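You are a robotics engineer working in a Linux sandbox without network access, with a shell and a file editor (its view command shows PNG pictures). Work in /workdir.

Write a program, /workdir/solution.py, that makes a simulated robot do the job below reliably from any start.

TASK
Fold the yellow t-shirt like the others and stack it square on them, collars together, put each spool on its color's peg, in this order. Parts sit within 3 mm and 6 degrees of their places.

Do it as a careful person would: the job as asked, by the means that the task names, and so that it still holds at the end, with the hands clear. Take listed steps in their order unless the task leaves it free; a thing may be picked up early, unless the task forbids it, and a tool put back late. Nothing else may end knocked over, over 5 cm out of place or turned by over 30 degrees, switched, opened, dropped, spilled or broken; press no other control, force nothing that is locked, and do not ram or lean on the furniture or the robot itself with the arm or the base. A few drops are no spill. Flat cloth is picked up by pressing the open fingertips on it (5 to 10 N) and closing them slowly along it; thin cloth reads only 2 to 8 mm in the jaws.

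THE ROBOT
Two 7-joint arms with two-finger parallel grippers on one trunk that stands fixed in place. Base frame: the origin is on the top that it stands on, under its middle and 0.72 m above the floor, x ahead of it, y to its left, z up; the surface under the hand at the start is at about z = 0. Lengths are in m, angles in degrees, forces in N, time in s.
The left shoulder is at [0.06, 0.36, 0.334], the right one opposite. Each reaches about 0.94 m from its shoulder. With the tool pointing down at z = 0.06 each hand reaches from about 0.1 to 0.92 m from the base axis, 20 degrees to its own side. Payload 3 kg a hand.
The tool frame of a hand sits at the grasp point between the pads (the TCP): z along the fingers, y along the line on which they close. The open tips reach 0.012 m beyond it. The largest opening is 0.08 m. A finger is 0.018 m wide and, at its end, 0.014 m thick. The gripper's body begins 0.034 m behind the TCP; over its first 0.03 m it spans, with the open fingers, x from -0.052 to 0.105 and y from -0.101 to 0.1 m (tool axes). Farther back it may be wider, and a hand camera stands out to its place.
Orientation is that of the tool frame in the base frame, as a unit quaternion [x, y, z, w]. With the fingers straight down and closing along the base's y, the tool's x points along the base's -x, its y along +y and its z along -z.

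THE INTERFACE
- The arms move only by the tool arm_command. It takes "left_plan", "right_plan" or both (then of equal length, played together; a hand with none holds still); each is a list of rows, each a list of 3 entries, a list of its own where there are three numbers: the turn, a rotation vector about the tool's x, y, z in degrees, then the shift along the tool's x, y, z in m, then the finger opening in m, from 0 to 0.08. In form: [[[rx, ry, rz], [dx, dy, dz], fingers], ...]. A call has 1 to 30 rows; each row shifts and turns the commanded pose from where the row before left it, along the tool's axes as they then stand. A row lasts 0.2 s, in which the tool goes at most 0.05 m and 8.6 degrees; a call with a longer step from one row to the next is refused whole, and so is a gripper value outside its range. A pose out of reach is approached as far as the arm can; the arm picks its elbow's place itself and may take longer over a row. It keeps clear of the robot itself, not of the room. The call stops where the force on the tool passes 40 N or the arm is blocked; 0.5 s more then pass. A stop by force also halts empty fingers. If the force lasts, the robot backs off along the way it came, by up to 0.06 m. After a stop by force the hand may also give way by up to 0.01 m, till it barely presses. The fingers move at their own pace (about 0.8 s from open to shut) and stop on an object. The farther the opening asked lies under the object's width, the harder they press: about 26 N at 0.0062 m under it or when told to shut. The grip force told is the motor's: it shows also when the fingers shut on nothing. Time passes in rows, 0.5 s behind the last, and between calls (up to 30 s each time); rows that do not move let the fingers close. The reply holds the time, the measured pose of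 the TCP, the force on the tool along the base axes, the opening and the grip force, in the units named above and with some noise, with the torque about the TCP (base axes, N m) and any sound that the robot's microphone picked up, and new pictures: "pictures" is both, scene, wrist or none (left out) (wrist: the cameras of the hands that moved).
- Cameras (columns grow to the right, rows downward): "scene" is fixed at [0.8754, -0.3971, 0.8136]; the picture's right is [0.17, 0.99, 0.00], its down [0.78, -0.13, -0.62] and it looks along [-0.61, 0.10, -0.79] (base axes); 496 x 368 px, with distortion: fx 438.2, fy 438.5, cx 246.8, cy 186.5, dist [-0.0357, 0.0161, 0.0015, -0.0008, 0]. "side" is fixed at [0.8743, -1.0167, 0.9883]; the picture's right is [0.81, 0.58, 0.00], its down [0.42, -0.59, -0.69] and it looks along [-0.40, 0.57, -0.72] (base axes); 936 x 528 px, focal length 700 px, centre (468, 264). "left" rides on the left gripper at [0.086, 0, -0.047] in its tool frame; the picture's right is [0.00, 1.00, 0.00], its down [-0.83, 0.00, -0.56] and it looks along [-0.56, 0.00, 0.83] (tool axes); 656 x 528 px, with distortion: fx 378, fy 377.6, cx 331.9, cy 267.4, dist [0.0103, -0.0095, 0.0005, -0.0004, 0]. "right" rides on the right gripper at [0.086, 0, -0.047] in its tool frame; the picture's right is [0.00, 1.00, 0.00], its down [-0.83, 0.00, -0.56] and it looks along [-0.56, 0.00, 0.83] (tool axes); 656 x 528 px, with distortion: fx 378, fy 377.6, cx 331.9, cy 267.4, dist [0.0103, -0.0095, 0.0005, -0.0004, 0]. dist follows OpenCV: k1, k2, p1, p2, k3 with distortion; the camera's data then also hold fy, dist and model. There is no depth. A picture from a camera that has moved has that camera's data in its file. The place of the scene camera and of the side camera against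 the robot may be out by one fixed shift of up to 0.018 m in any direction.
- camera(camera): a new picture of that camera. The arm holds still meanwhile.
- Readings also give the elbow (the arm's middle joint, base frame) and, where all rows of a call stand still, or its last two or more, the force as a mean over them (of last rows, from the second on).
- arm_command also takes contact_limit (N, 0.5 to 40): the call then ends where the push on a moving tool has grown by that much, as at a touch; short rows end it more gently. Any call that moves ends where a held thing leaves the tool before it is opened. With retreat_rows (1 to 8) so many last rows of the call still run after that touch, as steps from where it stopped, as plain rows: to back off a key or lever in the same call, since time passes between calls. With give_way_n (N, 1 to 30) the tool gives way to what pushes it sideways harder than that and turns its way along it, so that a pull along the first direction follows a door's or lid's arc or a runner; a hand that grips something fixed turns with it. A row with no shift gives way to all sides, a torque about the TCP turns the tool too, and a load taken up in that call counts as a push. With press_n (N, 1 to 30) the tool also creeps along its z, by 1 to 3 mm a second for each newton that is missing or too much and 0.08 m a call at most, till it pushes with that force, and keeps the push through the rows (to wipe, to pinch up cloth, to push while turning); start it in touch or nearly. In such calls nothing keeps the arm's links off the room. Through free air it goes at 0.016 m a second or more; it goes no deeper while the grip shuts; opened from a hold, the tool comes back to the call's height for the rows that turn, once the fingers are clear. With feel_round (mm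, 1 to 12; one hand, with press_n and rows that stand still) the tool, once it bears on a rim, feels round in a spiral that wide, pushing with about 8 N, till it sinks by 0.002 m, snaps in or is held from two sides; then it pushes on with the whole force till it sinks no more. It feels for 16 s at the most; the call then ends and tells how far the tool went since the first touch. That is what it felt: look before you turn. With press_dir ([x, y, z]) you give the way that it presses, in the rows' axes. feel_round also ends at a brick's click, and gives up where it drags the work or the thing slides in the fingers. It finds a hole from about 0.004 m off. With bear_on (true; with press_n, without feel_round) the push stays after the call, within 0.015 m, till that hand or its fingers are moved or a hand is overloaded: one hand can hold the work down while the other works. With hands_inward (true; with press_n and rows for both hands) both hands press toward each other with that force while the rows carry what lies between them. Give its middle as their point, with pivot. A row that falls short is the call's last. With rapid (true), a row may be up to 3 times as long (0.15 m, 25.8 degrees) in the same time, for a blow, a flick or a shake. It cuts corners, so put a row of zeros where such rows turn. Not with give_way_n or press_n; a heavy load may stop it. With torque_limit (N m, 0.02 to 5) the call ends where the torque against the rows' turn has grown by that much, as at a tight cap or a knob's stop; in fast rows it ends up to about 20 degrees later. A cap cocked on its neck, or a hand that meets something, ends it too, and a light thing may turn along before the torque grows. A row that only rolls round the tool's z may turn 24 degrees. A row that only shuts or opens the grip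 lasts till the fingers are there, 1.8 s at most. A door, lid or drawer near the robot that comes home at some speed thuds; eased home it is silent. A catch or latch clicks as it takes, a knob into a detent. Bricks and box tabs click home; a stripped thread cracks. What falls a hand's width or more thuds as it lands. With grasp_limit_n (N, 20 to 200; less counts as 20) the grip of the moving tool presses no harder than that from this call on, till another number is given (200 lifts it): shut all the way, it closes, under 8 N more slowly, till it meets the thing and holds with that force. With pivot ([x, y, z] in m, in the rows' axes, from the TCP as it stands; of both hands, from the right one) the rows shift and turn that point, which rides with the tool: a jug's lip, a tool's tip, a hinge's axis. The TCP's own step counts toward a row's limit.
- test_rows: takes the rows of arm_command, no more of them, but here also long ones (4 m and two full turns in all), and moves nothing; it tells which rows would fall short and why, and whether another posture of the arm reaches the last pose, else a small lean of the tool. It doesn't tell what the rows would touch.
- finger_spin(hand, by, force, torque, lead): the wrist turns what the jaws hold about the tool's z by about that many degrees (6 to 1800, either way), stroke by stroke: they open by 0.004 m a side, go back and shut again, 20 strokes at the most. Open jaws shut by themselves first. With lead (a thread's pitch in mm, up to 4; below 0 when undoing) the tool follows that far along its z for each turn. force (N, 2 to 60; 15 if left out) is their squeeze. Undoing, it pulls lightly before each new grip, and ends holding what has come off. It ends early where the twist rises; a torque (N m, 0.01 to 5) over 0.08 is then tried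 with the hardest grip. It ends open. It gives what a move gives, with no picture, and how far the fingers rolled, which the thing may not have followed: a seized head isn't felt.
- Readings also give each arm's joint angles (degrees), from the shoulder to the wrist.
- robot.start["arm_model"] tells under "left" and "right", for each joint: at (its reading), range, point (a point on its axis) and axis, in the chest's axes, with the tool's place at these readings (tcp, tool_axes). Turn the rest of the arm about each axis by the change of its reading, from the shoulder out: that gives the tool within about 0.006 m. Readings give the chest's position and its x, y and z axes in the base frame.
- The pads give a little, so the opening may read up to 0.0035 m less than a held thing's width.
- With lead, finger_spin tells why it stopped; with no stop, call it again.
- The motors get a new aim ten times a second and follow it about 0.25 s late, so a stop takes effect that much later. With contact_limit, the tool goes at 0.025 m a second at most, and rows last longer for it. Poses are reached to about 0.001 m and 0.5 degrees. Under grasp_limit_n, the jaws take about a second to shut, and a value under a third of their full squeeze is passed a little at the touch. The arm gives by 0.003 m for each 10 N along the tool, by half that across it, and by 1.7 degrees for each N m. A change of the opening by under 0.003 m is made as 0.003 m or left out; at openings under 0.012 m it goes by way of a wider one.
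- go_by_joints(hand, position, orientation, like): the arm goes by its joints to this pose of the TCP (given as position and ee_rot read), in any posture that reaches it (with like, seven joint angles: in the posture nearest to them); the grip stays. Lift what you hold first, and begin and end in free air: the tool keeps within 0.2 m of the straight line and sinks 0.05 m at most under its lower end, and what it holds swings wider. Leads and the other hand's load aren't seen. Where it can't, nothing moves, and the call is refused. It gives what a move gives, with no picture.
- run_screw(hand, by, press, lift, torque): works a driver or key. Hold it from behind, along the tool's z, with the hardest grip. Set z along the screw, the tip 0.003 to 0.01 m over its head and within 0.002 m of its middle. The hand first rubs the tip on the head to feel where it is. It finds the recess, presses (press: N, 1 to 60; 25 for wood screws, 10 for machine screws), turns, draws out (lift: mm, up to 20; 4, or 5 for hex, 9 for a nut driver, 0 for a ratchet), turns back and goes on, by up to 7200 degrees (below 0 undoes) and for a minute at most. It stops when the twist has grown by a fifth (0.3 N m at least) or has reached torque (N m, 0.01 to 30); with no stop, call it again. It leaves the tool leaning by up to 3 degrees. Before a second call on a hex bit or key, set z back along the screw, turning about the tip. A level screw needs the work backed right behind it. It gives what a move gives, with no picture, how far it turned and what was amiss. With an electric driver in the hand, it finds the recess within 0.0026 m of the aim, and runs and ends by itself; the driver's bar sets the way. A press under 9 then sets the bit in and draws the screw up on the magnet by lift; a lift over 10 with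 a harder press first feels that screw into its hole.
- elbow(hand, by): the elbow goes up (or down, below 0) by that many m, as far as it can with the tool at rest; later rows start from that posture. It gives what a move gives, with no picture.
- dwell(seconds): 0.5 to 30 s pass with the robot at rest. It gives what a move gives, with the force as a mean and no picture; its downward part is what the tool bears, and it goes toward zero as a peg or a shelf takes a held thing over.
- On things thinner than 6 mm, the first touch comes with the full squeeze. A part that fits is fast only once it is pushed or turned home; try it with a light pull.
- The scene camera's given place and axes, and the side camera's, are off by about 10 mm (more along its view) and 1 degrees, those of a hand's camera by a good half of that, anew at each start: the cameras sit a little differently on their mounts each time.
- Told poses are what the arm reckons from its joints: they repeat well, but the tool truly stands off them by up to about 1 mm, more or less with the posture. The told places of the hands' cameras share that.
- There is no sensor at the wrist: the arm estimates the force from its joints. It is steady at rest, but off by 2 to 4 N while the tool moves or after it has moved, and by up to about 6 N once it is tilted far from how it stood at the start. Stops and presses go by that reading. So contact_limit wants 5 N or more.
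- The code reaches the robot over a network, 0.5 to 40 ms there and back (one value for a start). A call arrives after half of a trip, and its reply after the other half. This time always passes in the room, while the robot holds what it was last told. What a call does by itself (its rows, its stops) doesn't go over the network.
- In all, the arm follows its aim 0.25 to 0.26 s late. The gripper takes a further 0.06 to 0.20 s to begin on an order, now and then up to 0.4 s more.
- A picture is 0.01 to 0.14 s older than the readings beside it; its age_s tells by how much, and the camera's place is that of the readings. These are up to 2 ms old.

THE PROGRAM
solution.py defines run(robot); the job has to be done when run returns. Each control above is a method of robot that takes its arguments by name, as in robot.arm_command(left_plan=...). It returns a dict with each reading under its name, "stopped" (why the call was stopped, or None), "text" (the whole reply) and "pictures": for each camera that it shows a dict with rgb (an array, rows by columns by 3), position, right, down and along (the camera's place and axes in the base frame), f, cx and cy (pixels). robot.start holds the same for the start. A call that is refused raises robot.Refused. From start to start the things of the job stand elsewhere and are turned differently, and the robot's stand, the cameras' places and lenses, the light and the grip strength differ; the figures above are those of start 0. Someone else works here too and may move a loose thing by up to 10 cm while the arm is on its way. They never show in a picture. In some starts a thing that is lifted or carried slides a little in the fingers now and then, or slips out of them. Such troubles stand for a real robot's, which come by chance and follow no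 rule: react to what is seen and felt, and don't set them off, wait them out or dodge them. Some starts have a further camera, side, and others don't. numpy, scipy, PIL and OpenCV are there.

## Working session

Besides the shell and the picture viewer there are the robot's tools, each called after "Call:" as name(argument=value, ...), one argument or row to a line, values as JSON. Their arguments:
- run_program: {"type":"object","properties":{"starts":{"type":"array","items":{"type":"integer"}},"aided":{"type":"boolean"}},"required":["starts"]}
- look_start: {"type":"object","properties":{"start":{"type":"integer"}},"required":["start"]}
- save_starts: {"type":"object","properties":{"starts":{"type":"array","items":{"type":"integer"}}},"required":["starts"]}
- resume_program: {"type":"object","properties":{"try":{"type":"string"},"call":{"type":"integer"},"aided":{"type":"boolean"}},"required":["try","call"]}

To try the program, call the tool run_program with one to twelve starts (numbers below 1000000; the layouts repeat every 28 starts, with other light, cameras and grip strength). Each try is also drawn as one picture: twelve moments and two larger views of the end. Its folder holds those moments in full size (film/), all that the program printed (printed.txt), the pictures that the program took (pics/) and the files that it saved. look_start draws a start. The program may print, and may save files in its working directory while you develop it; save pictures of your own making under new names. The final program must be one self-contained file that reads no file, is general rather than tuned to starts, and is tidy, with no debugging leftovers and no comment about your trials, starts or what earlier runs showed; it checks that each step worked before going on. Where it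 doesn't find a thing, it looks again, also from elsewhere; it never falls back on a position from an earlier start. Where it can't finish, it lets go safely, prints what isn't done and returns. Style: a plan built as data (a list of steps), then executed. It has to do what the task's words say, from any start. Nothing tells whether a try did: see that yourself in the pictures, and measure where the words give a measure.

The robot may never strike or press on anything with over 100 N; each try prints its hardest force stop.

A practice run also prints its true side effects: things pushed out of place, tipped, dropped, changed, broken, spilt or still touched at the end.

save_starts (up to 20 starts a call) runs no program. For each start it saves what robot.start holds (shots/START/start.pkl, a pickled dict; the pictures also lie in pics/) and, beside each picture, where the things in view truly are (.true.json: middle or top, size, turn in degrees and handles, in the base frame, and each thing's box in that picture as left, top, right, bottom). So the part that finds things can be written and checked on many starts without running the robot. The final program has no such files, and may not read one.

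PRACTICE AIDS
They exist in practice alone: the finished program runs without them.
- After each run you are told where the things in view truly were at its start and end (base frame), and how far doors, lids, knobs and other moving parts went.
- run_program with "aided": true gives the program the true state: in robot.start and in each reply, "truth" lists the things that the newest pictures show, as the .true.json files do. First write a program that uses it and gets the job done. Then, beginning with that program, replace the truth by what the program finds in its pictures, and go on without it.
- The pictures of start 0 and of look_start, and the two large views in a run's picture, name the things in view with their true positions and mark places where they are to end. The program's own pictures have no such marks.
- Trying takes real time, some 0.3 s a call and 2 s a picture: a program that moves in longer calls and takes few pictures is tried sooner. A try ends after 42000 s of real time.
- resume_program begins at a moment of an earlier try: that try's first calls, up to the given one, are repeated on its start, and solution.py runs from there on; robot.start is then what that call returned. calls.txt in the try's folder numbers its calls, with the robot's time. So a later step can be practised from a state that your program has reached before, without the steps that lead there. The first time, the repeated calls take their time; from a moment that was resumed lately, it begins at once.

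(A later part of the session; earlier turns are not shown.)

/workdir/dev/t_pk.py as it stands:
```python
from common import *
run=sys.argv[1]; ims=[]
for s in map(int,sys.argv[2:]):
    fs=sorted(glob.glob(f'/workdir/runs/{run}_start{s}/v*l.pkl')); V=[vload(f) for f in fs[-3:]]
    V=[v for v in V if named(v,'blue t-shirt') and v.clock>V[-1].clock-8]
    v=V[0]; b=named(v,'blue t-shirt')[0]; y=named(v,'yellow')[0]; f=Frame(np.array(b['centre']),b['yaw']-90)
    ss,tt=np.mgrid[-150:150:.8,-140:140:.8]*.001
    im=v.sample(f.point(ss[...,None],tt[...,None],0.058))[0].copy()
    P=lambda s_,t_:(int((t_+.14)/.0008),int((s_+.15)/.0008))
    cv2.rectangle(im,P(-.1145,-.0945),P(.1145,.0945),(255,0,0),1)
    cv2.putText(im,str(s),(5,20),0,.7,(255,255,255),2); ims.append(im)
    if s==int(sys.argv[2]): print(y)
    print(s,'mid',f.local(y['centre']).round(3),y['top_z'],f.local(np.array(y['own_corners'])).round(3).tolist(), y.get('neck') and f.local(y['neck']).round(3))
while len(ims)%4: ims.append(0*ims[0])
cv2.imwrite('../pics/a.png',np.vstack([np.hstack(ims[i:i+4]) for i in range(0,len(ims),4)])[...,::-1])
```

Call:
run_program(
  starts=[6,10,17,22,7,19,23,27,12,15,21,26],
  aided=true,
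)

```text
start 6: the program ran to its end; ended at 677 s after 420 calls; force stops 0; side effects: none; picture: runs/019_start6/film.png
truly, at the start (base frame, m): yellow t-shirt middle [0.356, -0.055, 0.002], its own corners (two of the hem, then the upper outer ends) [[0.587, 0.112, 0.002], [0.588, -0.221, 0.002], [0.241, -0.307, 0.003], [0.241, 0.197, 0.003]], the middle of its top edge [0.153, -0.055, 0.002], 100% lying open; red darning spool middle [0.575, -0.46, 0.022], turned -130.0 degrees; green darning spool middle [0.458, -0.45, 0.022], turned -130.0 degrees; white darning spool middle [0.422, -0.385, 0.022], turned 105.0 degrees; blue darning spool middle [0.539, -0.327, 0.022], turned -28.0 degrees; orange darning spool middle [0.371, -0.312, 0.022], turned 102.0 degrees; purple darning spool middle [0.428, -0.515, 0.022], turned -59.0 degrees; spool peg board middle [0.28, -0.44, 0.029], turned 90.0 degrees
truly, at the end (base frame, m): 
   strip 0.6 0.161 0.165 0.171 0.169
   gaps [0.0068, 0.0068] spread [ 0.039 -0.04 ]
   lean 20 (30, 0)
   packet [-0.009 -0.005] [0.006 0.   ] [array([-0.092,  0.088]), array([-0.082,  0.083])]
    survey 3 [] 0
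put the green spool on its peg, attempt 1: test drop 0.06 t=218
    survey 3 [('gr', [0.286, -0.503, 0.037], 66)] 0
    lying [ 0.286 -0.499  0.037] 60 tips False open 0.054 room 0.010
  ! t=267 a pose is out of reach ['right hand out of reach, approached as far as the arm can: row 3 (row 3: joint 4 at its end (1 is at the shoulder); short by 0.02 m and 3.0 degrees)']
put the green spool on its peg, attempt 2: a pose is out of reach t=267
  ! t=268 a pose is out of reach ["right hand out of reach, approached as far as the arm can: row 3 (row 3: the arm would meet the robot's body; short by 0.025 m and 4.0 degrees)"]
put the green spool on its peg, recovery: a pose is out of reach
    survey 3 [('gr', [0.47, -0.45, 0.016], -78)] 0
    lying [ 0.471 -0.451  0.016] -90 tips True open 0.044 room 0.007
  ! t=312 stopped in row 4 (right hand): the held thing left the tool; the commanded pose is now the []
put the green spool on its peg, attempt 3: stopped in row 4 (right hand): the held thing left the tool; the commanded pose is now  t=312
    survey 3 [('gr', [0.46, -0.422, 0.016], -90)] 0
    lying [ 0.461 -0.421  0.016] -90 tips True open 0.044 room 0.007
    feel 2 0.0339
  ! t=408 stopped in row 10 (right hand): it sank and bears again, or is held from two sides; the co []
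  ! t=440 stopped in row 3 (right hand): the held thing left the tool; the commanded pose is now the []
put the purple spool on its peg, attempt 1: stopped in row 3 (right hand): the held thing left the tool; the commanded pose is now t=440
    survey 3 [('pu', [0.455, -0.515, 0.016], 0)] 0
    lying [ 0.454 -0.516  0.016] 0 tips False open 0.04 room 0.009
    lying [ 0.413 -0.095  0.016] 60 tips True open 0.044 room 0.007
put the orange spool on its peg, attempt 1: test drop (0.0, -50) t=553
    survey 3 [('or', [0.376, -0.429, 0.016], -48)] 0
    lying [ 0.374 -0.43   0.016] -48 tips False open 0.04 room 0.006
    lying [ 0.413 -0.097  0.016] 0 tips True open 0.044 room 0.007

start 10: the program ran to its end; ended at 638 s after 387 calls; force stops 0; side effects: none; picture: runs/019_start10/film.png
truly, at the start (base frame, m): yellow t-shirt middle [0.356, -0.055, 0.002], its own corners (two of the hem, then the upper outer ends) [[0.587, 0.112, 0.002], [0.588, -0.221, 0.002], [0.241, -0.307, 0.003], [0.241, 0.197, 0.003]], the middle of its top edge [0.153, -0.055, 0.002], 100% lying open; red darning spool middle [0.448, -0.442, 0.022], turned -24.0 degrees; green darning spool middle [0.548, -0.3, 0.022], turned 120.0 degrees; white darning spool middle [0.405, -0.566, 0.022], turned -76.0 degrees; blue darning spool middle [0.542, -0.496, 0.022], turned 80.0 degrees; orange darning spool middle [0.431, -0.345, 0.022], turned -178.0 degrees; purple darning spool middle [0.574, -0.422, 0.022], turned -70.0 degrees; spool peg board middle [0.28, -0.44, 0.029], turned 90.0 degrees
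truly, at the end (base frame, m): yellow t-shirt middle [0.361, 0.34, 0.056], its own corners (two of the hem, then the upper outer ends) [[0.272, 0.288, 0.048], [0.262, 0.382, 0.047], [0.324, 0.288, 0.051], [0.303, 0.384, 0.067]], the middle of its top edge [0.25, 0.32, 0.043], 26% lying open; red darning spool middle [0.249, -0.497, 0.044], turned -55.0 degrees; green darning spool middle [0.246, -0.443, 0.044], turned -68.0 degrees; white darning spool middle [0.243, -0.389, 0.044], turned -76.0 degrees; blue darning spool middle [0.313, -0.494, 0.044], turned 61.0 degrees; orange darning spool middle [0.311, -0.44, 0.044], turned 63.0 degrees; purple darning spool middle [0.308, -0.386, 0.044], turned -68.0 degrees; folded blue t-shirt middle [0.357, 0.335, 0.031], turned 97.0 degrees; folded green t-shirt middle [0.355, 0.339, 0.01], turned 95.0 degrees; spool peg board middle [0.278, -0.442, 0.029], turned 93.0 degrees
   strip -0.6 0.157 0.165 0.17 0.169
   gaps [0.0064, 0.0066] spread [ 0.038 -0.037]
   lean 20 (30, 0)
   packet [-0.016  0.003] [-0.004  0.009] [array([-0.086,  0.098]), array([-0.078,  0.084])]
    survey 3 [] 0
    feel 2 0.0333
put the green spool on its peg, attempt 1: test drop 0.09 t=231
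    survey 3 [('gr', [0.512, -0.506, 0.016], -90)] 0
    lying [ 0.511 -0.506  0.016] -84 tips False open 0.054 room 0.009
    lying [ 0.415 -0.09   0.016] -30 tips True open 0.044 room 0.007
    feel 2 0.0347
put the orange spool on its peg, attempt 1: test drop (0.0, -20) t=417
    survey 3 [('or', [0.376, -0.436, 0.016], -18)] 0
    lying [ 0.377 -0.436  0.016] -24 tips False open 0.04 room 0.007
  ! t=465 stopped in row 13 (right hand): the held thing left the tool; the commanded pose is now th []
put the orange spool on its peg, attempt 2: stopped in row 13 (right hand): the held thing left the tool; the commanded pose is no t=465
    survey 5 [('or', [0.247, -0.172, 0.016], 24)] 0
    lying [ 0.243 -0.171  0.016] 42 tips False open 0.04 room 0.009
    lying [ 0.413 -0.093  0.016] 30 tips True open 0.044 room 0.007
put the orange spool on its peg, attempt 3: the spool is not in the fingers t=536
    survey 3 [('or', [0.361, -0.124, 0.016], 18)] 0
    lying [ 0.36  -0.12   0.016] 18 tips True open 0.044 room 0.007

start 17: the program ran to its end; ended at 663 s after 475 calls; force stops 0; side effects: none; picture: runs/019_start17/film.png
truly, at the start (base frame, m): yellow t-shirt middle [0.356, -0.055, 0.002], its own corners (two of the hem, then the upper outer ends) [[0.587, 0.112, 0.002], [0.588, -0.221, 0.002], [0.241, -0.307, 0.003], [0.241, 0.197, 0.003]], the middle of its top edge [0.153, -0.055, 0.002], 100% lying open; red darning spool middle [0.392, -0.458, 0.022], turned 2.0 degrees; green darning spool middle [0.481, -0.455, 0.022], turned -79.0 degrees; white darning spool middle [0.386, -0.561, 0.022], turned 172.0 degrees; blue darning spool middle [0.499, -0.315, 0.022], turned 135.0 degrees; orange darning spool middle [0.549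, -0.424, 0.022], turned 45.0 degrees; purple darning spool middle [0.4, -0.345, 0.022], turned -14.0 degrees; spool peg board middle [0.28, -0.44, 0.029], turned 90.0 degrees
truly, at the end (base frame, m): yellow t-shirt middle [0.375, 0.347, 0.059], its own corners (two of the hem, then the upper outer ends) [[0.288, 0.327, 0.043], [0.324, 0.426, 0.056], [0.3, 0.33, 0.045], [0.358, 0.42, 0.072]], the middle of its top edge [0.274, 0.396, 0.043], 27% lying open; red darning spool middle [0.249, -0.493, 0.044], turned -151.0 degrees; green darning spool middle [0.249, -0.439, 0.044], turned -79.0 degrees; white darning spool middle [0.248, -0.384, 0.044], turned 154.0 degrees; blue darning spool middle [0.314, -0.493, 0.044], turned 85.0 degrees; orange darning spool middle [0.315, -0.438, 0.044], turned 16.0 degrees; purple darning spool middle [0.314, -0.384, 0.044], turned -13.0 degrees; folded blue t-shirt middle [0.364, 0.351, 0.031], turned 62.0 degrees; folded green t-shirt middle [0.37, 0.353, 0.01], turned 60.0 degrees; spool peg board middle [0.281, -0.439, 0.029], turned 90.0 degrees
   strip 0.7 0.156 0.168 0.17 0.153
   thin [0.0063, 0.0046]
   thin [0.0063, 0.0038]
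   gaps [0.0059, 0.0049] spread [ 0.038 -0.053]
   lean 20 (30, 0)
   packet [-0.007 -0.016] [0.012 0.008] [array([-0.09 ,  0.096]), array([-0.092,  0.082])]
    survey 3 [] 0
put the white spool on its peg, attempt 1: the spools no longer stand where they did t=208
    survey 3 [] 0
put the white spool on its peg, attempt 2: the spools no longer stand where they did t=237
    survey 3 [] 0
put the white spool on its peg, attempt 3: the spools no longer stand where they did t=261
    survey 3 [] 0
put the white spool on its peg, attempt 4: the spools no longer stand where they did t=285
    survey 3 [] 0
put the white spool on its peg, attempt 5: the spools no longer stand where they did t=307
    survey 3 [] 0
put the white spool on its peg, attempt 6: the spools no longer stand where they did t=330
    survey 3 [] 0
put the red spool on its peg, attempt 1: test drop 0.12 t=381
    survey 3 [('re', [0.379, -0.5, 0.016], 0)] 0
    lying [ 0.38  -0.5    0.016] 0 tips False open 0.04 room 0.004
    lying [ 0.414 -0.096  0.016] 60 tips True open 0.044 room 0.007
    feel 2 0.0337
  ! t=499 stopped in row 10 (right hand): it sank and bears again, or is held from two sides; the co []
put the blue spool on its peg, attempt 1: test drop (0.0, 20) t=537
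    survey 3 [('bl', [0.38, -0.513, 0.016], 18)] 0
    lying [ 0.382 -0.515  0.016] 18 tips False open 0.054 room 0.004
    lying [ 0.409 -0.094  0.016] 78 tips True open 0.044 room 0.007

start 22: the program ran to its end; ended at 513 s after 331 calls; force stops 0; side effects: none; picture: runs/019_start22/film.png
truly, at the start (base frame, m): yellow t-shirt middle [0.356, -0.055, 0.002], its own corners (two of the hem, then the upper outer ends) [[0.587, 0.112, 0.002], [0.587, -0.221, 0.002], [0.241, -0.307, 0.003], [0.241, 0.197, 0.003]], the middle of its top edge [0.153, -0.055, 0.002], 100% lying open; red darning spool middle [0.431, -0.301, 0.022], turned 9.0 degrees; green darning spool middle [0.442, -0.441, 0.022], turned -98.0 degrees; white darning spool middle [0.412, -0.356, 0.022], turned 70.0 degrees; blue darning spool middle [0.5, -0.467, 0.022], turned 35.0 degrees; orange darning spool middle [0.535, -0.376, 0.022], turned 108.0 degrees; purple darning spool middle [0.545, -0.302, 0.022], turned -79.0 degrees; spool peg board middle [0.28, -0.44, 0.029], turned 90.0 degrees
truly, at the end (base frame, m): yellow t-shirt middle [0.383, 0.364, 0.055], its own corners (two of the hem, then the upper outer ends) [[0.296, 0.315, 0.049], [0.29, 0.405, 0.056], [0.328, 0.324, 0.051], [0.322, 0.407, 0.061]], the middle of its top edge [0.273, 0.353, 0.043], 27% lying open; red darning spool middle [0.247, -0.495, 0.044], turned 49.0 degrees; green darning spool middle [0.248, -0.441, 0.044], turned -124.0 degrees; white darning spool middle [0.25, -0.387, 0.044], turned 50.0 degrees; blue darning spool middle [0.313, -0.498, 0.044], turned 34.0 degrees; orange darning spool middle [0.314, -0.444, 0.044], turned 145.0 degrees; purple darning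 spool middle [0.317, -0.389, 0.044], turned -109.0 degrees; folded blue t-shirt middle [0.369, 0.363, 0.031], turned 95.0 degrees; folded green t-shirt middle [0.367, 0.369, 0.01], turned 92.0 degrees; spool peg board middle [0.281, -0.442, 0.029], turned 88.0 degrees
   strip 0.4 0.159 0.167 0.169 0.166
   thin [0.0063, 0.0052]
   gaps [0.0063, 0.0067] spread [ 0.038 -0.046]
   lean 20 (30, 0)
   packet [-0.002 -0.009] [0.009 0.013] [array([-0.092,  0.101]), array([-0.083,  0.082])]
    survey 3 [] 0
put the green spool on its peg, attempt 1: test drop 0.16 t=223
    survey 3 [('gr', [0.43, -0.489, 0.016], -78)] 0
    lying [ 0.428 -0.49   0.016] -78 tips False open 0.04 room 0.009
    lying [ 0.413 -0.094  0.016] -18 tips True open 0.044 room 0.007
    feel 2 0.0222
  ! t=351 stopped in row 10 (right hand): it sank and bears again, or is held from two sides; the co []
put the orange spool on its peg, attempt 1: test drop (0.0, -50) t=387
    survey 3 [('or', [0.378, -0.431, 0.016], -54)] 0
    lying [ 0.376 -0.433  0.016] -48 tips False open 0.04 room 0.002
    lying [ 0.413 -0.09   0.016] 0 tips True open 0.044 room 0.007

start 7: the program ran to its end; ended at 493 s after 325 calls; force stops 2, the hardest at 48 N; side effects: none; picture: runs/019_start7/film.png
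truly, at the start (base frame, m): yellow t-shirt middle [0.356, -0.055, 0.002], its own corners (two of the hem, then the upper outer ends) [[0.587, 0.112, 0.002], [0.588, -0.221, 0.002], [0.241, -0.307, 0.003], [0.241, 0.197, 0.003]], the middle of its top edge [0.153, -0.055, 0.002], 100% lying open; red darning spool middle [0.484, -0.45, 0.022], turned -91.0 degrees; green darning spool middle [0.412, -0.264, 0.022], turned -41.0 degrees; white darning spool middle [0.421, -0.439, 0.022], turned -98.0 degrees; blue darning spool middle [0.547, -0.445, 0.022], turned 169.0 degrees; orange darning spool middle [0.468, -0.344, 0.022], turned -42.0 degrees; purple darning spool middle [0.365, -0.324, 0.022], turned 84.0 degrees; spool peg board middle [0.28, -0.44, 0.029], turned 90.0 degrees
truly, at the end (base frame, m): yellow t-shirt middle [0.387, 0.35, 0.056], its own corners (two of the hem, then the upper outer ends) [[0.3, 0.311, 0.048], [0.294, 0.405, 0.054], [0.345, 0.313, 0.056], [0.37, 0.416, 0.06]], the middle of its top edge [0.279, 0.373, 0.043], 26% lying open; red darning spool middle [0.246, -0.493, 0.044], turned -101.0 degrees; green darning spool middle [0.245, -0.439, 0.044], turned -127.0 degrees; white darning spool middle [0.245, -0.385, 0.044], turned -65.0 degrees; blue darning spool middle [0.311, -0.493, 0.044], turned 140.0 degrees; orange darning spool middle [0.311, -0.439, 0.044], turned -15.0 degrees; purple darning spool middle [0.311, -0.385, 0.044], turned 85.0 degrees; folded blue t-shirt middle [0.377, 0.352, 0.031], turned 82.0 degrees; folded green t-shirt middle [0.38, 0.366, 0.01], turned 79.0 degrees; spool peg board middle [0.278, -0.439, 0.029], turned 90.0 degrees
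   strip -1.6 0.152 0.157 0.169 0.175
   gaps [0.006, 0.0064] spread [ 0.038 -0.038]
   lean 20 (30, 0)
   packet [-0.011 -0.019] [0.003 0.001] [array([-0.091,  0.088]), array([-0.082,  0.082])]
    survey 3 [] 0
put the green spool on its peg, attempt 1: test drop 0.06 t=216
    survey 3 [('gr', [0.275, -0.438, 0.037], 84)] 0
    lying [ 0.27  -0.438  0.037] -78 tips False open 0.054 room 0.003
    lying [ 0.409 -0.109  0.016] -24 tips True open 0.044 room 0.007
put the orange spool on its peg, attempt 1: test drop (0.0, -20) t=369
    survey 3 [('or', [0.378, -0.441, 0.016], -18)] 0
    lying [ 0.379 -0.44   0.016] -18 tips False open 0.04 room 0.007
    lying [ 0.414 -0.094  0.016] 36 tips True open 0.044 room 0.007

start 19: the program ran to its end; ended at 452 s after 303 calls; force stops 0; side effects: none; picture: runs/019_start19/film.png
truly, at the start (base frame, m): yellow t-shirt middle [0.356, -0.155, 0.002], its own corners (two of the hem, then the upper outer ends) [[0.587, 0.012, 0.002], [0.588, -0.321, 0.002], [0.241, -0.407, 0.003], [0.241, 0.097, 0.003]], the middle of its top edge [0.153, -0.155, 0.002], 100% lying open; red darning spool middle [0.331, -0.409, 0.022], turned -88.0 degrees; green darning spool middle [0.568, -0.431, 0.022], turned 126.0 degrees; white darning spool middle [0.561, -0.567, 0.022], turned 157.0 degrees; blue darning spool middle [0.524, -0.365, 0.022], turned 41.0 degrees; orange darning spool middle [0.439, -0.435, 0.022], turned 88.0 degrees; purple darning spool middle [0.405, -0.585, 0.022], turned -52.0 degrees; spool peg board middle [0.28, -0.54, 0.029], turned 90.0 degrees
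truly, at the end (base frame, m): 
   strip -1.8 0.15 0.168 0.167 0.178
  ! t=128 stopped in row 5 (right hand): the held thing left the tool; the commanded pose is now the []
   gaps [0.0065, 0.0065] spread [ 0.037 -0.039]
   lean 20 (30, 0)
   packet [-0.008 -0.009] [0.004 0.002] [array([-0.093,  0.091]), array([-0.076,  0.083])]
    survey 3 [] 0
put the green spool on its peg, attempt 1: test drop 0.09 t=205
    survey 3 [] 0
    feel 2 0.0335
  ! t=253 stopped in row 10 (right hand): it sank and bears again, or is held from two sides; the co []
    feel 2 0.0332
put the orange spool on its peg, attempt 1: test drop (0.0, 20) t=333
    survey 3 [('or', [0.378, -0.545, 0.016], 18)] 0
    lying [ 0.377 -0.545  0.016] 18 tips False open 0.04 room 0.000
    lying [ 0.41  -0.191  0.016] 78 tips True open 0.044 room 0.007

start 23: the program ran to its end; ended at 1268 s after 739 calls; force stops 0; side effects: none; picture: runs/019_start23/film.png
truly, at the start (base frame, m): yellow t-shirt middle [0.356, -0.155, 0.002], its own corners (two of the hem, then the upper outer ends) [[0.587, 0.012, 0.002], [0.588, -0.321, 0.002], [0.241, -0.407, 0.003], [0.241, 0.097, 0.003]], the middle of its top edge [0.153, -0.155, 0.002], 100% lying open; red darning spool middle [0.467, -0.562, 0.022], turned -104.0 degrees; green darning spool middle [0.466, -0.465, 0.022], turned 56.0 degrees; white darning spool middle [0.395, -0.568, 0.022], turned -106.0 degrees; blue darning spool middle [0.554, -0.483, 0.022], turned -81.0 degrees; orange darning spool middle [0.375, -0.38, 0.022], turned 87.0 degrees; purple darning spool middle [0.407, -0.451, 0.022], turned 65.0 degrees; spool peg board middle [0.28, -0.54, 0.029], turned 90.0 degrees
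truly, at the end (base frame, m): yellow t-shirt middle [0.368, 0.233, 0.054], its own corners (two of the hem, then the upper outer ends) [[0.265, 0.191, 0.046], [0.275, 0.298, 0.044], [0.316, 0.191, 0.052], [0.347, 0.302, 0.057]], the middle of its top edge [0.26, 0.258, 0.043], 27% lying open; red darning spool middle [0.247, -0.594, 0.044], turned -100.0 degrees; green darning spool middle [0.244, -0.54, 0.044], turned 113.0 degrees; white darning spool middle [0.24, -0.487, 0.044], turned 65.0 degrees; blue darning spool middle [0.312, -0.591, 0.044], turned -113.0 degrees; orange darning spool middle [0.308, -0.537, 0.044], turned 59.0 degrees; purple darning spool middle [0.306, -0.483, 0.044], turned 67.0 degrees; folded blue t-shirt middle [0.357, 0.238, 0.031], turned 77.0 degrees; spool peg board middle [0.276, -0.538, 0.029], turned 93.0 degrees; folded green t-shirt middle [0.36, 0.248, 0.01], turned 74.0 degrees
5] [array([-0.099,  0.094]), array([-0.083,  0.086])]
    survey 3 [] 0
put the orange spool on its peg, attempt 1: the peg is no longer where it was t=213
    survey 5 [] 0
put the orange spool on its peg, attempt 2: the spools no longer stand where they did t=272
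    survey 6 [] 0
put the orange spool on its peg, attempt 3: test drop 0.12 t=333
    survey 3 [] 0
put the orange spool on its peg, attempt 4: the peg is no longer where it was t=367
    survey 5 [] 0
put the orange spool on its peg, attempt 5: the peg is no longer where it was t=435
    survey 5 [] 0
put the orange spool on its peg, attempt 6: the peg is no longer where it was t=506
    survey 5 [] 0
put the green spool on its peg, attempt 1: test drop (0.0, -50) t=570
    survey 5 [('gr', [0.388, -0.533, 0.016], -48)] 0
    lying [ 0.385 -0.537  0.016] -48 tips False open 0.04 room 0.006
    lying [ 0.342 -0.114  0.016] 24 tips True open 0.044 room 0.007
put the green spool on its peg, attempt 2: a pose is out of reach t=642
    survey 6 [('gr', [0.343, -0.11, 0.016], 18)] 0
    lying [ 0.341 -0.114  0.016] 18 tips True open 0.044 room 0.007
put the green spool on its peg, attempt 3: a pose is out of reach t=704
    survey 6 [('gr', [0.343, -0.109, 0.016], 18)] 0
    lying [ 0.341 -0.114  0.016] 18 tips True open 0.044 room 0.007
put the green spool on its peg, attempt 4: a pose is out of reach t=764
    survey 6 [('gr', [0.343, -0.109, 0.016], 18)] 0
    lying [ 0.341 -0.114  0.016] 18 tips True open 0.044 room 0.007
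put the green spool on its peg, attempt 5: a pose is out of reach t=822
    survey 6 [('gr', [0.343, -0.11, 0.016], 18)] 0
    lying [ 0.341 -0.114  0.016] 18 tips True open 0.044 room 0.007
put the green spool on its peg, attempt 6: a pose is out of reach t=886
    survey 6 [('gr', [0.343, -0.109, 0.016], 18)] 0
    feel 2 0.0335
    feel 2 0.0335
  ! t=1072 stopped in row 3 (right hand): the held thing left the tool; the commanded pose is now the []
put the orange spool on its peg, attempt 1: stopped in row 3 (right hand): the held thing left the tool; the commanded pose is now t=1072
    survey 6 [('gr', [0.344, -0.111, 0.016], 18)] 0
    feel 2 0.033
    lying [ 0.342 -0.114  0.016] 18 tips True open 0.044 room 0.007
  ! t=1204 stopped in row 3 (right hand): the held thing left the tool; the commanded pose is now the []
put the green spool on its peg, attempt 1: stopped in row 3 (right hand): the held thing left the tool; the commanded pose is now  t=1204
    survey 5 [] 0

start 27: the program ran to its end; ended at 557 s after 351 calls; force stops 0; side effects: none; picture: runs/019_start27/film.png
truly, at the start (base frame, m): yellow t-shirt middle [0.356, -0.055, 0.002], its own corners (two of the hem, then the upper outer ends) [[0.587, 0.112, 0.002], [0.588, -0.221, 0.002], [0.241, -0.307, 0.003], [0.241, 0.197, 0.003]], the middle of its top edge [0.153, -0.055, 0.002], 100% lying open; red darning spool middle [0.44, -0.299, 0.022], turned -72.0 degrees; green darning spool middle [0.503, -0.402, 0.022], turned -14.0 degrees; white darning spool middle [0.557, -0.4, 0.022], turned 9.0 degrees; blue darning spool middle [0.395, -0.551, 0.022], turned 166.0 degrees; orange darning spool middle [0.554, -0.344, 0.022], turned -81.0 degrees; purple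 darning spool middle [0.423, -0.409, 0.022], turned -56.0 degrees; spool peg board middle [0.28, -0.44, 0.029], turned 90.0 degrees
truly, at the end (base frame, m): yellow t-shirt middle [0.425, 0.331, 0.056], its own corners (two of the hem, then the upper outer ends) [[0.359, 0.28, 0.068], [0.318, 0.365, 0.046], [0.387, 0.279, 0.059], [0.362, 0.364, 0.057]], the middle of its top edge [0.314, 0.321, 0.046], 26% lying open; red darning spool middle [0.249, -0.492, 0.044], turned -97.0 degrees; green darning spool middle [0.25, -0.438, 0.044], turned -155.0 degrees; white darning spool middle [0.249, -0.385, 0.044], turned 28.0 degrees; blue darning spool middle [0.316, -0.492, 0.044], turned 136.0 degrees; orange darning spool middle [0.314, -0.439, 0.044], turned -65.0 degrees; purple darning spool middle [0.314, -0.384, 0.044], turned -57.0 degrees; folded blue t-shirt middle [0.416, 0.326, 0.031], turned 100.0 degrees; folded green t-shirt middle [0.414, 0.328, 0.01], turned 97.0 degrees; spool peg board middle [0.282, -0.438, 0.029], turned 90.0 degrees
  ! t=106 stopped in row 5 (right hand): the held thing left the tool; the commanded pose is now the []
   strip 0.1 0.154 0.168 0.17 0.173
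   gaps [0.007, 0.0067] spread [ 0.037 -0.039]
   lean 20 (30, 0)
   packet [-0.007 -0.003] [0.005 0.018] [array([-0.091,  0.107]), array([-0.081,  0.082])]
    survey 3 [] 0
put the green spool on its peg, attempt 1: test drop 0.16 t=215
    survey 3 [('gr', [0.473, -0.458, 0.016], -18)] 0
    lying [ 0.472 -0.457  0.016] -18 tips False open 0.04 room 0.009
    lying [ 0.416 -0.096  0.016] 30 tips True open 0.044 room 0.007
    feel 2 0.0337
put the red spool on its peg, attempt 1: the spools no longer stand where they did t=340
    survey 3 [] 0
put the orange spool on its peg, attempt 1: test drop (0.0, -20) t=412
    survey 3 [('or', [0.377, -0.433, 0.016], -18)] 0
    lying [ 0.377 -0.435  0.016] -18 tips False open 0.04 room 0.005
    lying [ 0.416 -0.097  0.016] 30 tips True open 0.044 room 0.007
    feel 2 0.0336

start 12: the program ran to its end; ended at 737 s after 454 calls; force stops 0; side effects: none; picture: runs/019_start12/film.png
truly, at the start (base frame, m): yellow t-shirt middle [0.356, -0.055, 0.002], its own corners (two of the hem, then the upper outer ends) [[0.587, 0.112, 0.002], [0.588, -0.221, 0.002], [0.241, -0.307, 0.003], [0.241, 0.197, 0.003]], the middle of its top edge [0.153, -0.055, 0.002], 100% lying open; red darning spool middle [0.557, -0.48, 0.022], turned 179.0 degrees; green darning spool middle [0.458, -0.442, 0.022], turned -170.0 degrees; white darning spool middle [0.479, -0.521, 0.022], turned -15.0 degrees; blue darning spool middle [0.48, -0.267, 0.022], turned -65.0 degrees; orange darning spool middle [0.42, -0.347, 0.022], turned 89.0 degrees; purple darning spool middle [0.559, -0.359, 0.022], turned 70.0 degrees; spool peg board middle [0.28, -0.44, 0.029], turned 90.0 degrees
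truly, at the end (base frame, m): yellow t-shirt middle [0.462, 0.329, 0.055], its own corners (two of the hem, then the upper outer ends) [[0.386, 0.239, 0.047], [0.364, 0.362, 0.049], [0.425, 0.266, 0.051], [0.416, 0.373, 0.07]], the middle of its top edge [0.353, 0.31, 0.043], 27% lying open; red darning spool middle [0.244, -0.484, 0.044], turned 172.0 degrees; green darning spool middle [0.247, -0.43, 0.044], turned 177.0 degrees; white darning spool middle [0.274, -0.388, 0.038], turned 132.0 degrees; blue darning spool middle [0.308, -0.487, 0.044], turned -66.0 degrees; orange darning spool middle [0.312, -0.434, 0.044], turned 55.0 degrees; purple darning spool middle [0.316, -0.38, 0.044], turned -96.0 degrees; folded blue t-shirt middle [0.454, 0.329, 0.031], turned 100.0 degrees; folded green t-shirt middle [0.452, 0.332, 0.01], turned 97.0 degrees; spool peg board middle [0.28, -0.431, 0.029], turned 86.0 degrees
   strip -1.3 0.145 0.166 0.161 0.172
   thin [0.0061, 0.0043]
   thin [0.0061, 0.0054]
   gaps [0.0061, 0.0061] spread [ 0.038 -0.054]
   lean 20 (30, 0)
   packet [-0.013 -0.02 ] [0.004 0.001] [array([-0.106,  0.091]), array([-0.081,  0.082])]
    survey 3 [] 0
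    feel 2 0.035
put the white spool on its peg, attempt 1: test drop 0.06 t=259
    survey 3 [('wh', [0.291, -0.414, 0.037], 48)] 0
    lying [ 0.289 -0.41   0.037] 42 tips False open 0.054 room 0.001
put the white spool on its peg, attempt 2: stopped in row 1 (right hand): the force on the tool changed by as much as was asked; t t=301
    survey 3 [('wh', [0.289, -0.412, 0.037], 48)] 0
    lying [ 0.289 -0.41   0.037] 42 tips False open 0.054 room 0.001
put the white spool on its peg, attempt 3: stopped in row 1 (right hand): the force on the tool changed by as much as was asked; t t=338
    survey 3 [('wh', [0.289, -0.412, 0.037], 48)] 0
    lying [ 0.289 -0.41   0.037] 42 tips False open 0.054 room 0.001
put the white spool on its peg, attempt 4: stopped in row 1 (right hand): the force on the tool changed by as much as was asked; t t=375
    survey 3 [('wh', [0.289, -0.412, 0.037], 48)] 0
    lying [ 0.289 -0.41   0.037] 42 tips False open 0.054 room 0.001
put the white spool on its peg, attempt 5: stopped in row 1 (right hand): the force on the tool changed by as much as was asked; t t=410
    survey 3 [('wh', [0.289, -0.412, 0.037], 48)] 0
    lying [ 0.289 -0.409  0.037] 42 tips False open 0.054 room 0.001
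put the white spool on its peg, attempt 6: stopped in row 1 (right hand): the force on the tool changed by as much as was asked; t t=444
    survey 3 [('wh', [0.291, -0.414, 0.037], 48)] 0
    feel 2 0.0337
    feel 2 0.0337
    feel 2 0.0343
put the purple spool on its peg, attempt 1: test drop (0.0, 20) t=603
    survey 4 [('wh', [0.286, -0.405, 0.037], 42), ('pu', [0.385, -0.454, 0.016], 0)] 0
    lying [ 0.385 -0.455  0.016] 0 tips False open 0.04 room 0.007
    lying [ 0.416 -0.095  0.016] 54 tips True open 0.044 room 0.007
    feel 2 0.0312
put the white spool on its peg, attempt 1: the hand has no room there, or cannot reach it t=729
Not done: put the white spool on its peg

start 15: the program ran to its end; ended at 1493 s after 1288 calls; force stops 0; side effects: none; picture: runs/019_start15/film.png
truly, at the start (base frame, m): yellow t-shirt middle [0.356, -0.155, 0.002], its own corners (two of the hem, then the upper outer ends) [[0.587, 0.012, 0.002], [0.588, -0.321, 0.002], [0.241, -0.407, 0.003], [0.241, 0.097, 0.003]], the middle of its top edge [0.153, -0.155, 0.002], 100% lying open; red darning spool middle [0.486, -0.37, 0.022], turned 142.0 degrees; green darning spool middle [0.326, -0.42, 0.022], turned 4.0 degrees; white darning spool middle [0.55, -0.446, 0.022], turned 31.0 degrees; blue darning spool middle [0.47, -0.508, 0.022], turned -37.0 degrees; orange darning spool middle [0.414, -0.446, 0.022], turned 161.0 degrees; purple darning spool middle [0.442, -0.577, 0.022], turned -105.0 degrees; spool peg board middle [0.28, -0.54, 0.029], turned 90.0 degrees; folded blue t-shirt middle [0.46, 0.248, 0.031], turned 101.0 degrees
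truly, at the end (base frame, m): yellow t-shirt middle [0.468, 0.244, 0.053], its own corners (two of the hem, then the upper outer ends) [[0.396, 0.16, 0.058], [0.366, 0.261, 0.044], [0.434, 0.178, 0.052], [0.404, 0.293, 0.065]], the middle of its top edge [0.361, 0.21, 0.044], 27% lying open; red darning spool middle [0.486, -0.37, 0.022], turned 142.0 degrees; green darning spool middle [0.326, -0.42, 0.022], turned 4.0 degrees; white darning spool middle [0.55, -0.446, 0.022], turned 31.0 degrees; blue darning spool middle [0.47, -0.508, 0.022], turned -37.0 degrees; orange darning spool middle [0.414, -0.446, 0.022], turned 161.0 degrees; purple darning spool middle [0.442, -0.577, 0.022], turned -105.0 degrees; folded blue t-shirt middle [0.46, 0.248, 0.031], turned 101.0 degrees; folded green t-shirt middle [0.458, 0.25, 0.01], turned 98.0 degrees; spool peg board middle [0.28, -0.54, 0.029], turned 90.0 degrees
 nowhere to be seen t=551
    survey 9 [] 3
put the purple spool on its peg, attempt 1: the spools no longer stand where they did t=596
    survey 9 [] 3
put the purple spool on its peg, attempt 2: the spools no longer stand where they did t=641
    survey 9 [] 3
put the purple spool on its peg, attempt 3: the spools no longer stand where they did t=682
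    survey 9 [] 3
put the purple spool on its peg, attempt 4: the spools no longer stand where they did t=732
    survey 9 [] 3
put the purple spool on its peg, attempt 5: the spools no longer stand where they did t=775
    survey 9 [] 3
put the purple spool on its peg, attempt 6: the spools no longer stand where they did t=819
    survey 9 [] 3
put the red spool on its peg, attempt 1: the spools no longer stand where they did t=863
    survey 9 [] 3
put the red spool on its peg, attempt 2: the spools no longer stand where they did t=908
    survey 9 [] 3
put the red spool on its peg, attempt 3: the spools no longer stand where they did t=952
    survey 9 [] 3
put the red spool on its peg, attempt 4: the spools no longer stand where they did t=997
    survey 9 [] 3
put the red spool on its peg, attempt 5: the spools no longer stand where they did t=1040
    survey 9 [] 3
put the red spool on its peg, attempt 6: the spools no longer stand where they did t=1084
    survey 9 [] 3
put the green spool on its peg, attempt 1: the spool is nowhere to be seen t=1124
    survey 9 [] 3
put the blue spool on its peg, attempt 1: the spool is nowhere to be seen t=1165
    survey 9 [] 3
put the orange spool on its peg, attempt 1: the spool is nowhere to be seen t=1206
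    survey 9 [] 3
put the purple spool on its peg, attempt 1: the spools no longer stand where they did t=1253
    survey 9 [] 3
put the purple spool on its peg, attempt 2: the spools no longer stand where they did t=1299
    survey 9 [] 2
put the purple spool on its peg, attempt 3: the spools no longer stand where they did t=1345
    survey 9 [] 3
put the purple spool on its peg, attempt 4: the spools no longer stand where they did t=1394
    survey 9 [] 3
put the purple spool on its peg, attempt 5: the spools no longer stand where they did t=1440
    survey 9 [] 3
put the purple spool on its peg, attempt 6: the spools no longer stand where they did t=1484
Not done: put the red spool on its peg
Not done: put the green spool on its peg
Not done: put the blue spool on its peg
Not done: put the orange spool on its peg
Not done: put the purple spool on its peg

start 21: the program ran to its end; ended at 916 s after 662 calls; force stops 0; side effects: none; picture: runs/019_start21/film.png
truly, at the start (base frame, m): yellow t-shirt middle [0.356, -0.155, 0.002], its own corners (two of the hem, then the upper outer ends) [[0.587, 0.012, 0.002], [0.588, -0.321, 0.002], [0.241, -0.407, 0.003], [0.241, 0.097, 0.003]], the middle of its top edge [0.153, -0.155, 0.002], 100% lying open; red darning spool middle [0.491, -0.538, 0.022], turned 16.0 degrees; green darning spool middle [0.571, -0.479, 0.022], turned 65.0 degrees; white darning spool middle [0.365, -0.387, 0.022], turned 168.0 degrees; blue darning spool middle [0.538, -0.406, 0.022], turned -150.0 degrees; orange darning spool middle [0.398, -0.457, 0.022], turned 125.0 degrees; purple darning spool middle [0.557, -0.571, 0.022], turned 60.0 degrees; spool peg board middle [0.28, -0.54, 0.029], turned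 90.0 degrees
truly, at the end (base frame, m): 
n its peg, attempt 1: test drop 0.12 t=258
    survey 3 [('gr', [0.39, -0.546, 0.016], 0)] 0
    lying [ 0.388 -0.546  0.016] 0 tips False open 0.04 room 0.005
    lying [ 0.416 -0.194  0.016] 54 tips True open 0.044 room 0.007
  ! t=346 stopped in row 6 (right hand): the held thing left the tool; the commanded pose is now the []
put the green spool on its peg, attempt 2: stopped in row 6 (right hand): the held thing left the tool; the commanded pose is now  t=346
    survey 3 [('gr', [0.319, -0.301, 0.016], 12)] 0
    lying [ 0.319 -0.297  0.016] 6 tips False open 0.04 room 0.009
    lying [ 0.414 -0.194  0.016] 18 tips True open 0.044 room 0.007
put the purple spool on its peg, attempt 1: test drop (0.0, -20) t=475
    survey 3 [('pu', [0.51, -0.671, 0.016], 42)] 0
    lying [ 0.511 -0.672  0.016] 42 tips True open 0.044 room 0.007
  ! t=543 stopped in row 3 (right hand): the held thing left the tool; the commanded pose is now the []
put the purple spool on its peg, attempt 2: stopped in row 3 (right hand): the held thing left the tool; the commanded pose is now t=543
    survey 5 [] 0
put the orange spool on its peg, attempt 1: the spools no longer stand where they did t=602
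    survey 3 [] 0
put the orange spool on its peg, attempt 2: the spools no longer stand where they did t=624
    survey 3 [] 0
put the orange spool on its peg, attempt 3: the spools no longer stand where they did t=647
    survey 3 [] 0
put the orange spool on its peg, attempt 4: the spools no longer stand where they did t=670
    survey 3 [] 0
put the orange spool on its peg, attempt 5: the spools no longer stand where they did t=694
    survey 3 [] 0
put the orange spool on its peg, attempt 6: the spools no longer stand where they did t=717
    survey 3 [] 0
put the orange spool on its peg, attempt 1: the spools no longer stand where they did t=762
    survey 3 [] 0
put the orange spool on its peg, attempt 2: the spools no longer stand where they did t=785
    survey 3 [] 0
  ! t=814 stopped in row 3 (right hand): the held thing left the tool; the commanded pose is now the []
put the orange spool on its peg, attempt 3: stopped in row 3 (right hand): the held thing left the tool; the commanded pose is now t=814
    survey 3 [('or', [0.44, -0.441, 0.016], 18)] 0
    lying [ 0.439 -0.439  0.016] 18 tips False open 0.04 room 0.009
    lying [ 0.414 -0.196  0.016] 54 tips True open 0.044 room 0.007
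Not done: lay the shirt folded on the pile
Not done: have the shirt square on the pile

start 26: the program ran to its end; ended at 723 s after 425 calls; force stops 0; side effects: reel green on the floor; picture: runs/019_start26/film.png
truly, at the start (base frame, m): yellow t-shirt middle [0.356, -0.055, 0.002], its own corners (two of the hem, then the upper outer ends) [[0.587, 0.112, 0.002], [0.588, -0.221, 0.002], [0.241, -0.307, 0.003], [0.241, 0.197, 0.003]], the middle of its top edge [0.153, -0.055, 0.002], 100% lying open; red darning spool middle [0.393, -0.362, 0.022], turned -29.0 degrees; green darning spool middle [0.446, -0.349, 0.022], turned -1.0 degrees; white darning spool middle [0.406, -0.428, 0.022], turned 130.0 degrees; blue darning spool middle [0.54, -0.279, 0.022], turned 87.0 degrees; orange darning spool middle [0.475, -0.252, 0.022], turned -171.0 degrees; purple darning spool middle [0.528, -0.484, 0.022], turned 44.0 degrees; spool peg board middle [0.28, -0.44, 0.029], turned 90.0 degrees
truly, at the end (base frame, m): 
   strip -1.6 0.146 0.163 0.161 0.168
   gaps [0.0067, 0.0063] spread [ 0.037 -0.039]
   lean 20 (30, 0)
   packet [-0.01  -0.013] [-0.003  0.003] [array([-0.104,  0.094]), array([-0.081,  0.079])]
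    survey 3 [] 0
put the red spool on its peg, attempt 1: the spools no longer stand where they did t=194
    survey 3 [] 0
put the red spool on its peg, attempt 2: the spools no longer stand where they did t=222
    survey 3 [] 0
put the green spool on its peg, attempt 1: test drop 0.16 t=275
    survey 9 [] 1
put the green spool on its peg, attempt 2: the spool is nowhere to be seen t=334
    survey 9 [] 1
    feel 2 0.0335
    feel 2 0.0331
  ! t=517 stopped in row 7 (right hand): the held thing left the tool; the commanded pose is now the []
put the purple spool on its peg, attempt 1: stopped in row 7 (right hand): the held thing left the tool; the commanded pose is now t=517
    survey 9 [('pu', [0.595, -0.576, 0.016], 54)] 1
    lying [ 0.598 -0.576  0.016] 54 tips True open 0.044 room 0.007
    feel 2 0.0337
    survey 9 [] 1
put the green spool on its peg, attempt 1: the spool is nowhere to be seen t=709
Not done: put the green spool on its peg
```

```bash
cd /workdir
for s in 21 23 15; do echo "== $s"; head -14 runs/019_start$s/printed.txt | cut -c1-260; done; grep -n "passed its limit" runs/019_start7/log.txt | cut -c1-330
```

```text
== 21
   strip -2.6 0.136 0.16 0.154 0.169
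   thin [0.0069, 0.0048]
   gaps [0.0067, 0.0067] spread [ 0.037 -0.046]
   lean 50 (30, 0)
  ! t=174 a pose is out of reach ["left hand out of reach, approached as far as the arm can: row 8 (row 8: the arm would meet the robot's body; short by 0.013 m and 3.0 degrees)"]
lay the shirt folded on the pile, attempt 1: a pose is out of reach t=174
  ! t=192 a pose is out of reach ['left hand out of reach, approached as far as the arm can: row 2 (row 2: the arm is stretched; short by 0.031 m and 0.0 degrees)']
  ! t=196 a pose is out of reach ['left hand out of reach, approached as far as the arm can: row 2 (row 2: the arm is stretched; short by 0.027 m and 0.0 degrees)']
  ! t=198 a pose is out of reach ['left hand out of reach, approached as far as the arm can: row 1 (row 1: the arm is stretched; short by 0.032 m and 0.0 degrees)']
lay the shirt folded on the pile, attempt 2: a garment is partly out of view t=199
    survey 3 [] 0
    feel 2 0.0345
  ! t=243 stopped in row 10 (right hand): it sank and bears again, or is held from two sides; the co []
put the green spool on its peg, attempt 1: test drop 0.12 t=258
== 23
   strip -1.0 0.156 0.168 0.172 0.174
   thin [0.007, 0.0048]
   gaps [0.007, 0.006] spread [ 0.039 -0.047]
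   lean 20 (30, 0)
   packet [-0.007 -0.021] [0.006 0.005] [array([-0.099,  0.094]), array([-0.083,  0.086])]
    survey 3 [] 0
put the orange spool on its peg, attempt 1: the peg is no longer where it was t=213
    survey 5 [] 0
put the orange spool on its peg, attempt 2: the spools no longer stand where they did t=272
    survey 6 [] 0
put the orange spool on its peg, attempt 3: test drop 0.12 t=333
    survey 3 [] 0
put the orange spool on its peg, attempt 4: the peg is no longer where it was t=367
    survey 5 [] 0
== 15
   strip -2.3 0.151 0.154 0.167 0.173
   thin [0.0056, 0.0044]
   gaps [0.0056, 0.0068] spread [ 0.038 -0.046]
   lean 20 (30, 0)
   packet [-0.009 -0.019] [ 0.004 -0.006] [array([-0.105,  0.084]), array([-0.084,  0.081])]
    survey 9 [] 3
put the red spool on its peg, attempt 1: the spools no longer stand where they did t=208
    survey 9 [] 3
put the red spool on its peg, attempt 2: the spools no longer stand where they did t=256
    survey 9 [] 3
put the red spool on its peg, attempt 3: the spools no longer stand where they did t=303
    survey 9 [] 3
put the red spool on its peg, attempt 4: the spools no longer stand where they did t=348
    survey 9 [] 3
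70:t=199.9 v27 {'contact_limit': 6} stopped in row 2 (right hand): the force on the tool passed its limit at 47 N (the readings are from after the stop); the commanded pose is now the measured one | r [ 0.2465 -0.384   0.0581] F=[-0.4  1.   0.8] gap=0.0299 g=43
92:stopped in row 2 (right hand): the force on the tool passed its limit at 47 N (the readings are from after the stop); the commanded pose is now the measured one
176:t=317.0 v37 {'contact_limit': 6} stopped in row 2 (right hand): the force on the tool passed its limit at 48 N (the readings are from after the stop); the commanded pose is now the measured one | r [ 0.2459 -0.4381  0.0583] F=[-0.9  1.1  4.9] gap=0.0300 g=43
198:stopped in row 2 (right hand): the force on the tool passed its limit at 48 N (the readings are from after the stop); the commanded pose is now the measured one
```

```bash
cd /workdir/dev; python t_pk.py 019 6 10 17 22 7 19 23 27 12 15 26 | cut -c1-40
```

```text
{'name': 'yellow t-shirt', 'centre': [0.
6 mid [0.012 0.001] 0.077 [[-0.074, -0.0
10 mid [0.005 0.004] 0.08 [[-0.09, -0.03
17 mid [0.012 0.002] 0.085 [[-0.056, -0.
22 mid [ 0.014 -0.   ] 0.079 [[-0.077, -
7 mid [ 0.01  -0.001] 0.08 [[-0.071, -0.
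19 mid [ 0.01  -0.001] 0.079 [[-0.08, -0
23 mid [ 0.012 -0.002] 0.078 [[-0.079, -
27 mid [0.01  0.003] 0.082 [[-0.064, -0.
12 mid [ 0.008 -0.001] 0.084 [[-0.083, -
15 mid [ 0.007 -0.005] 0.08 [[-0.08, -0.
26 mid [ 0.007 -0.001] 0.078 [[-0.082, -
```

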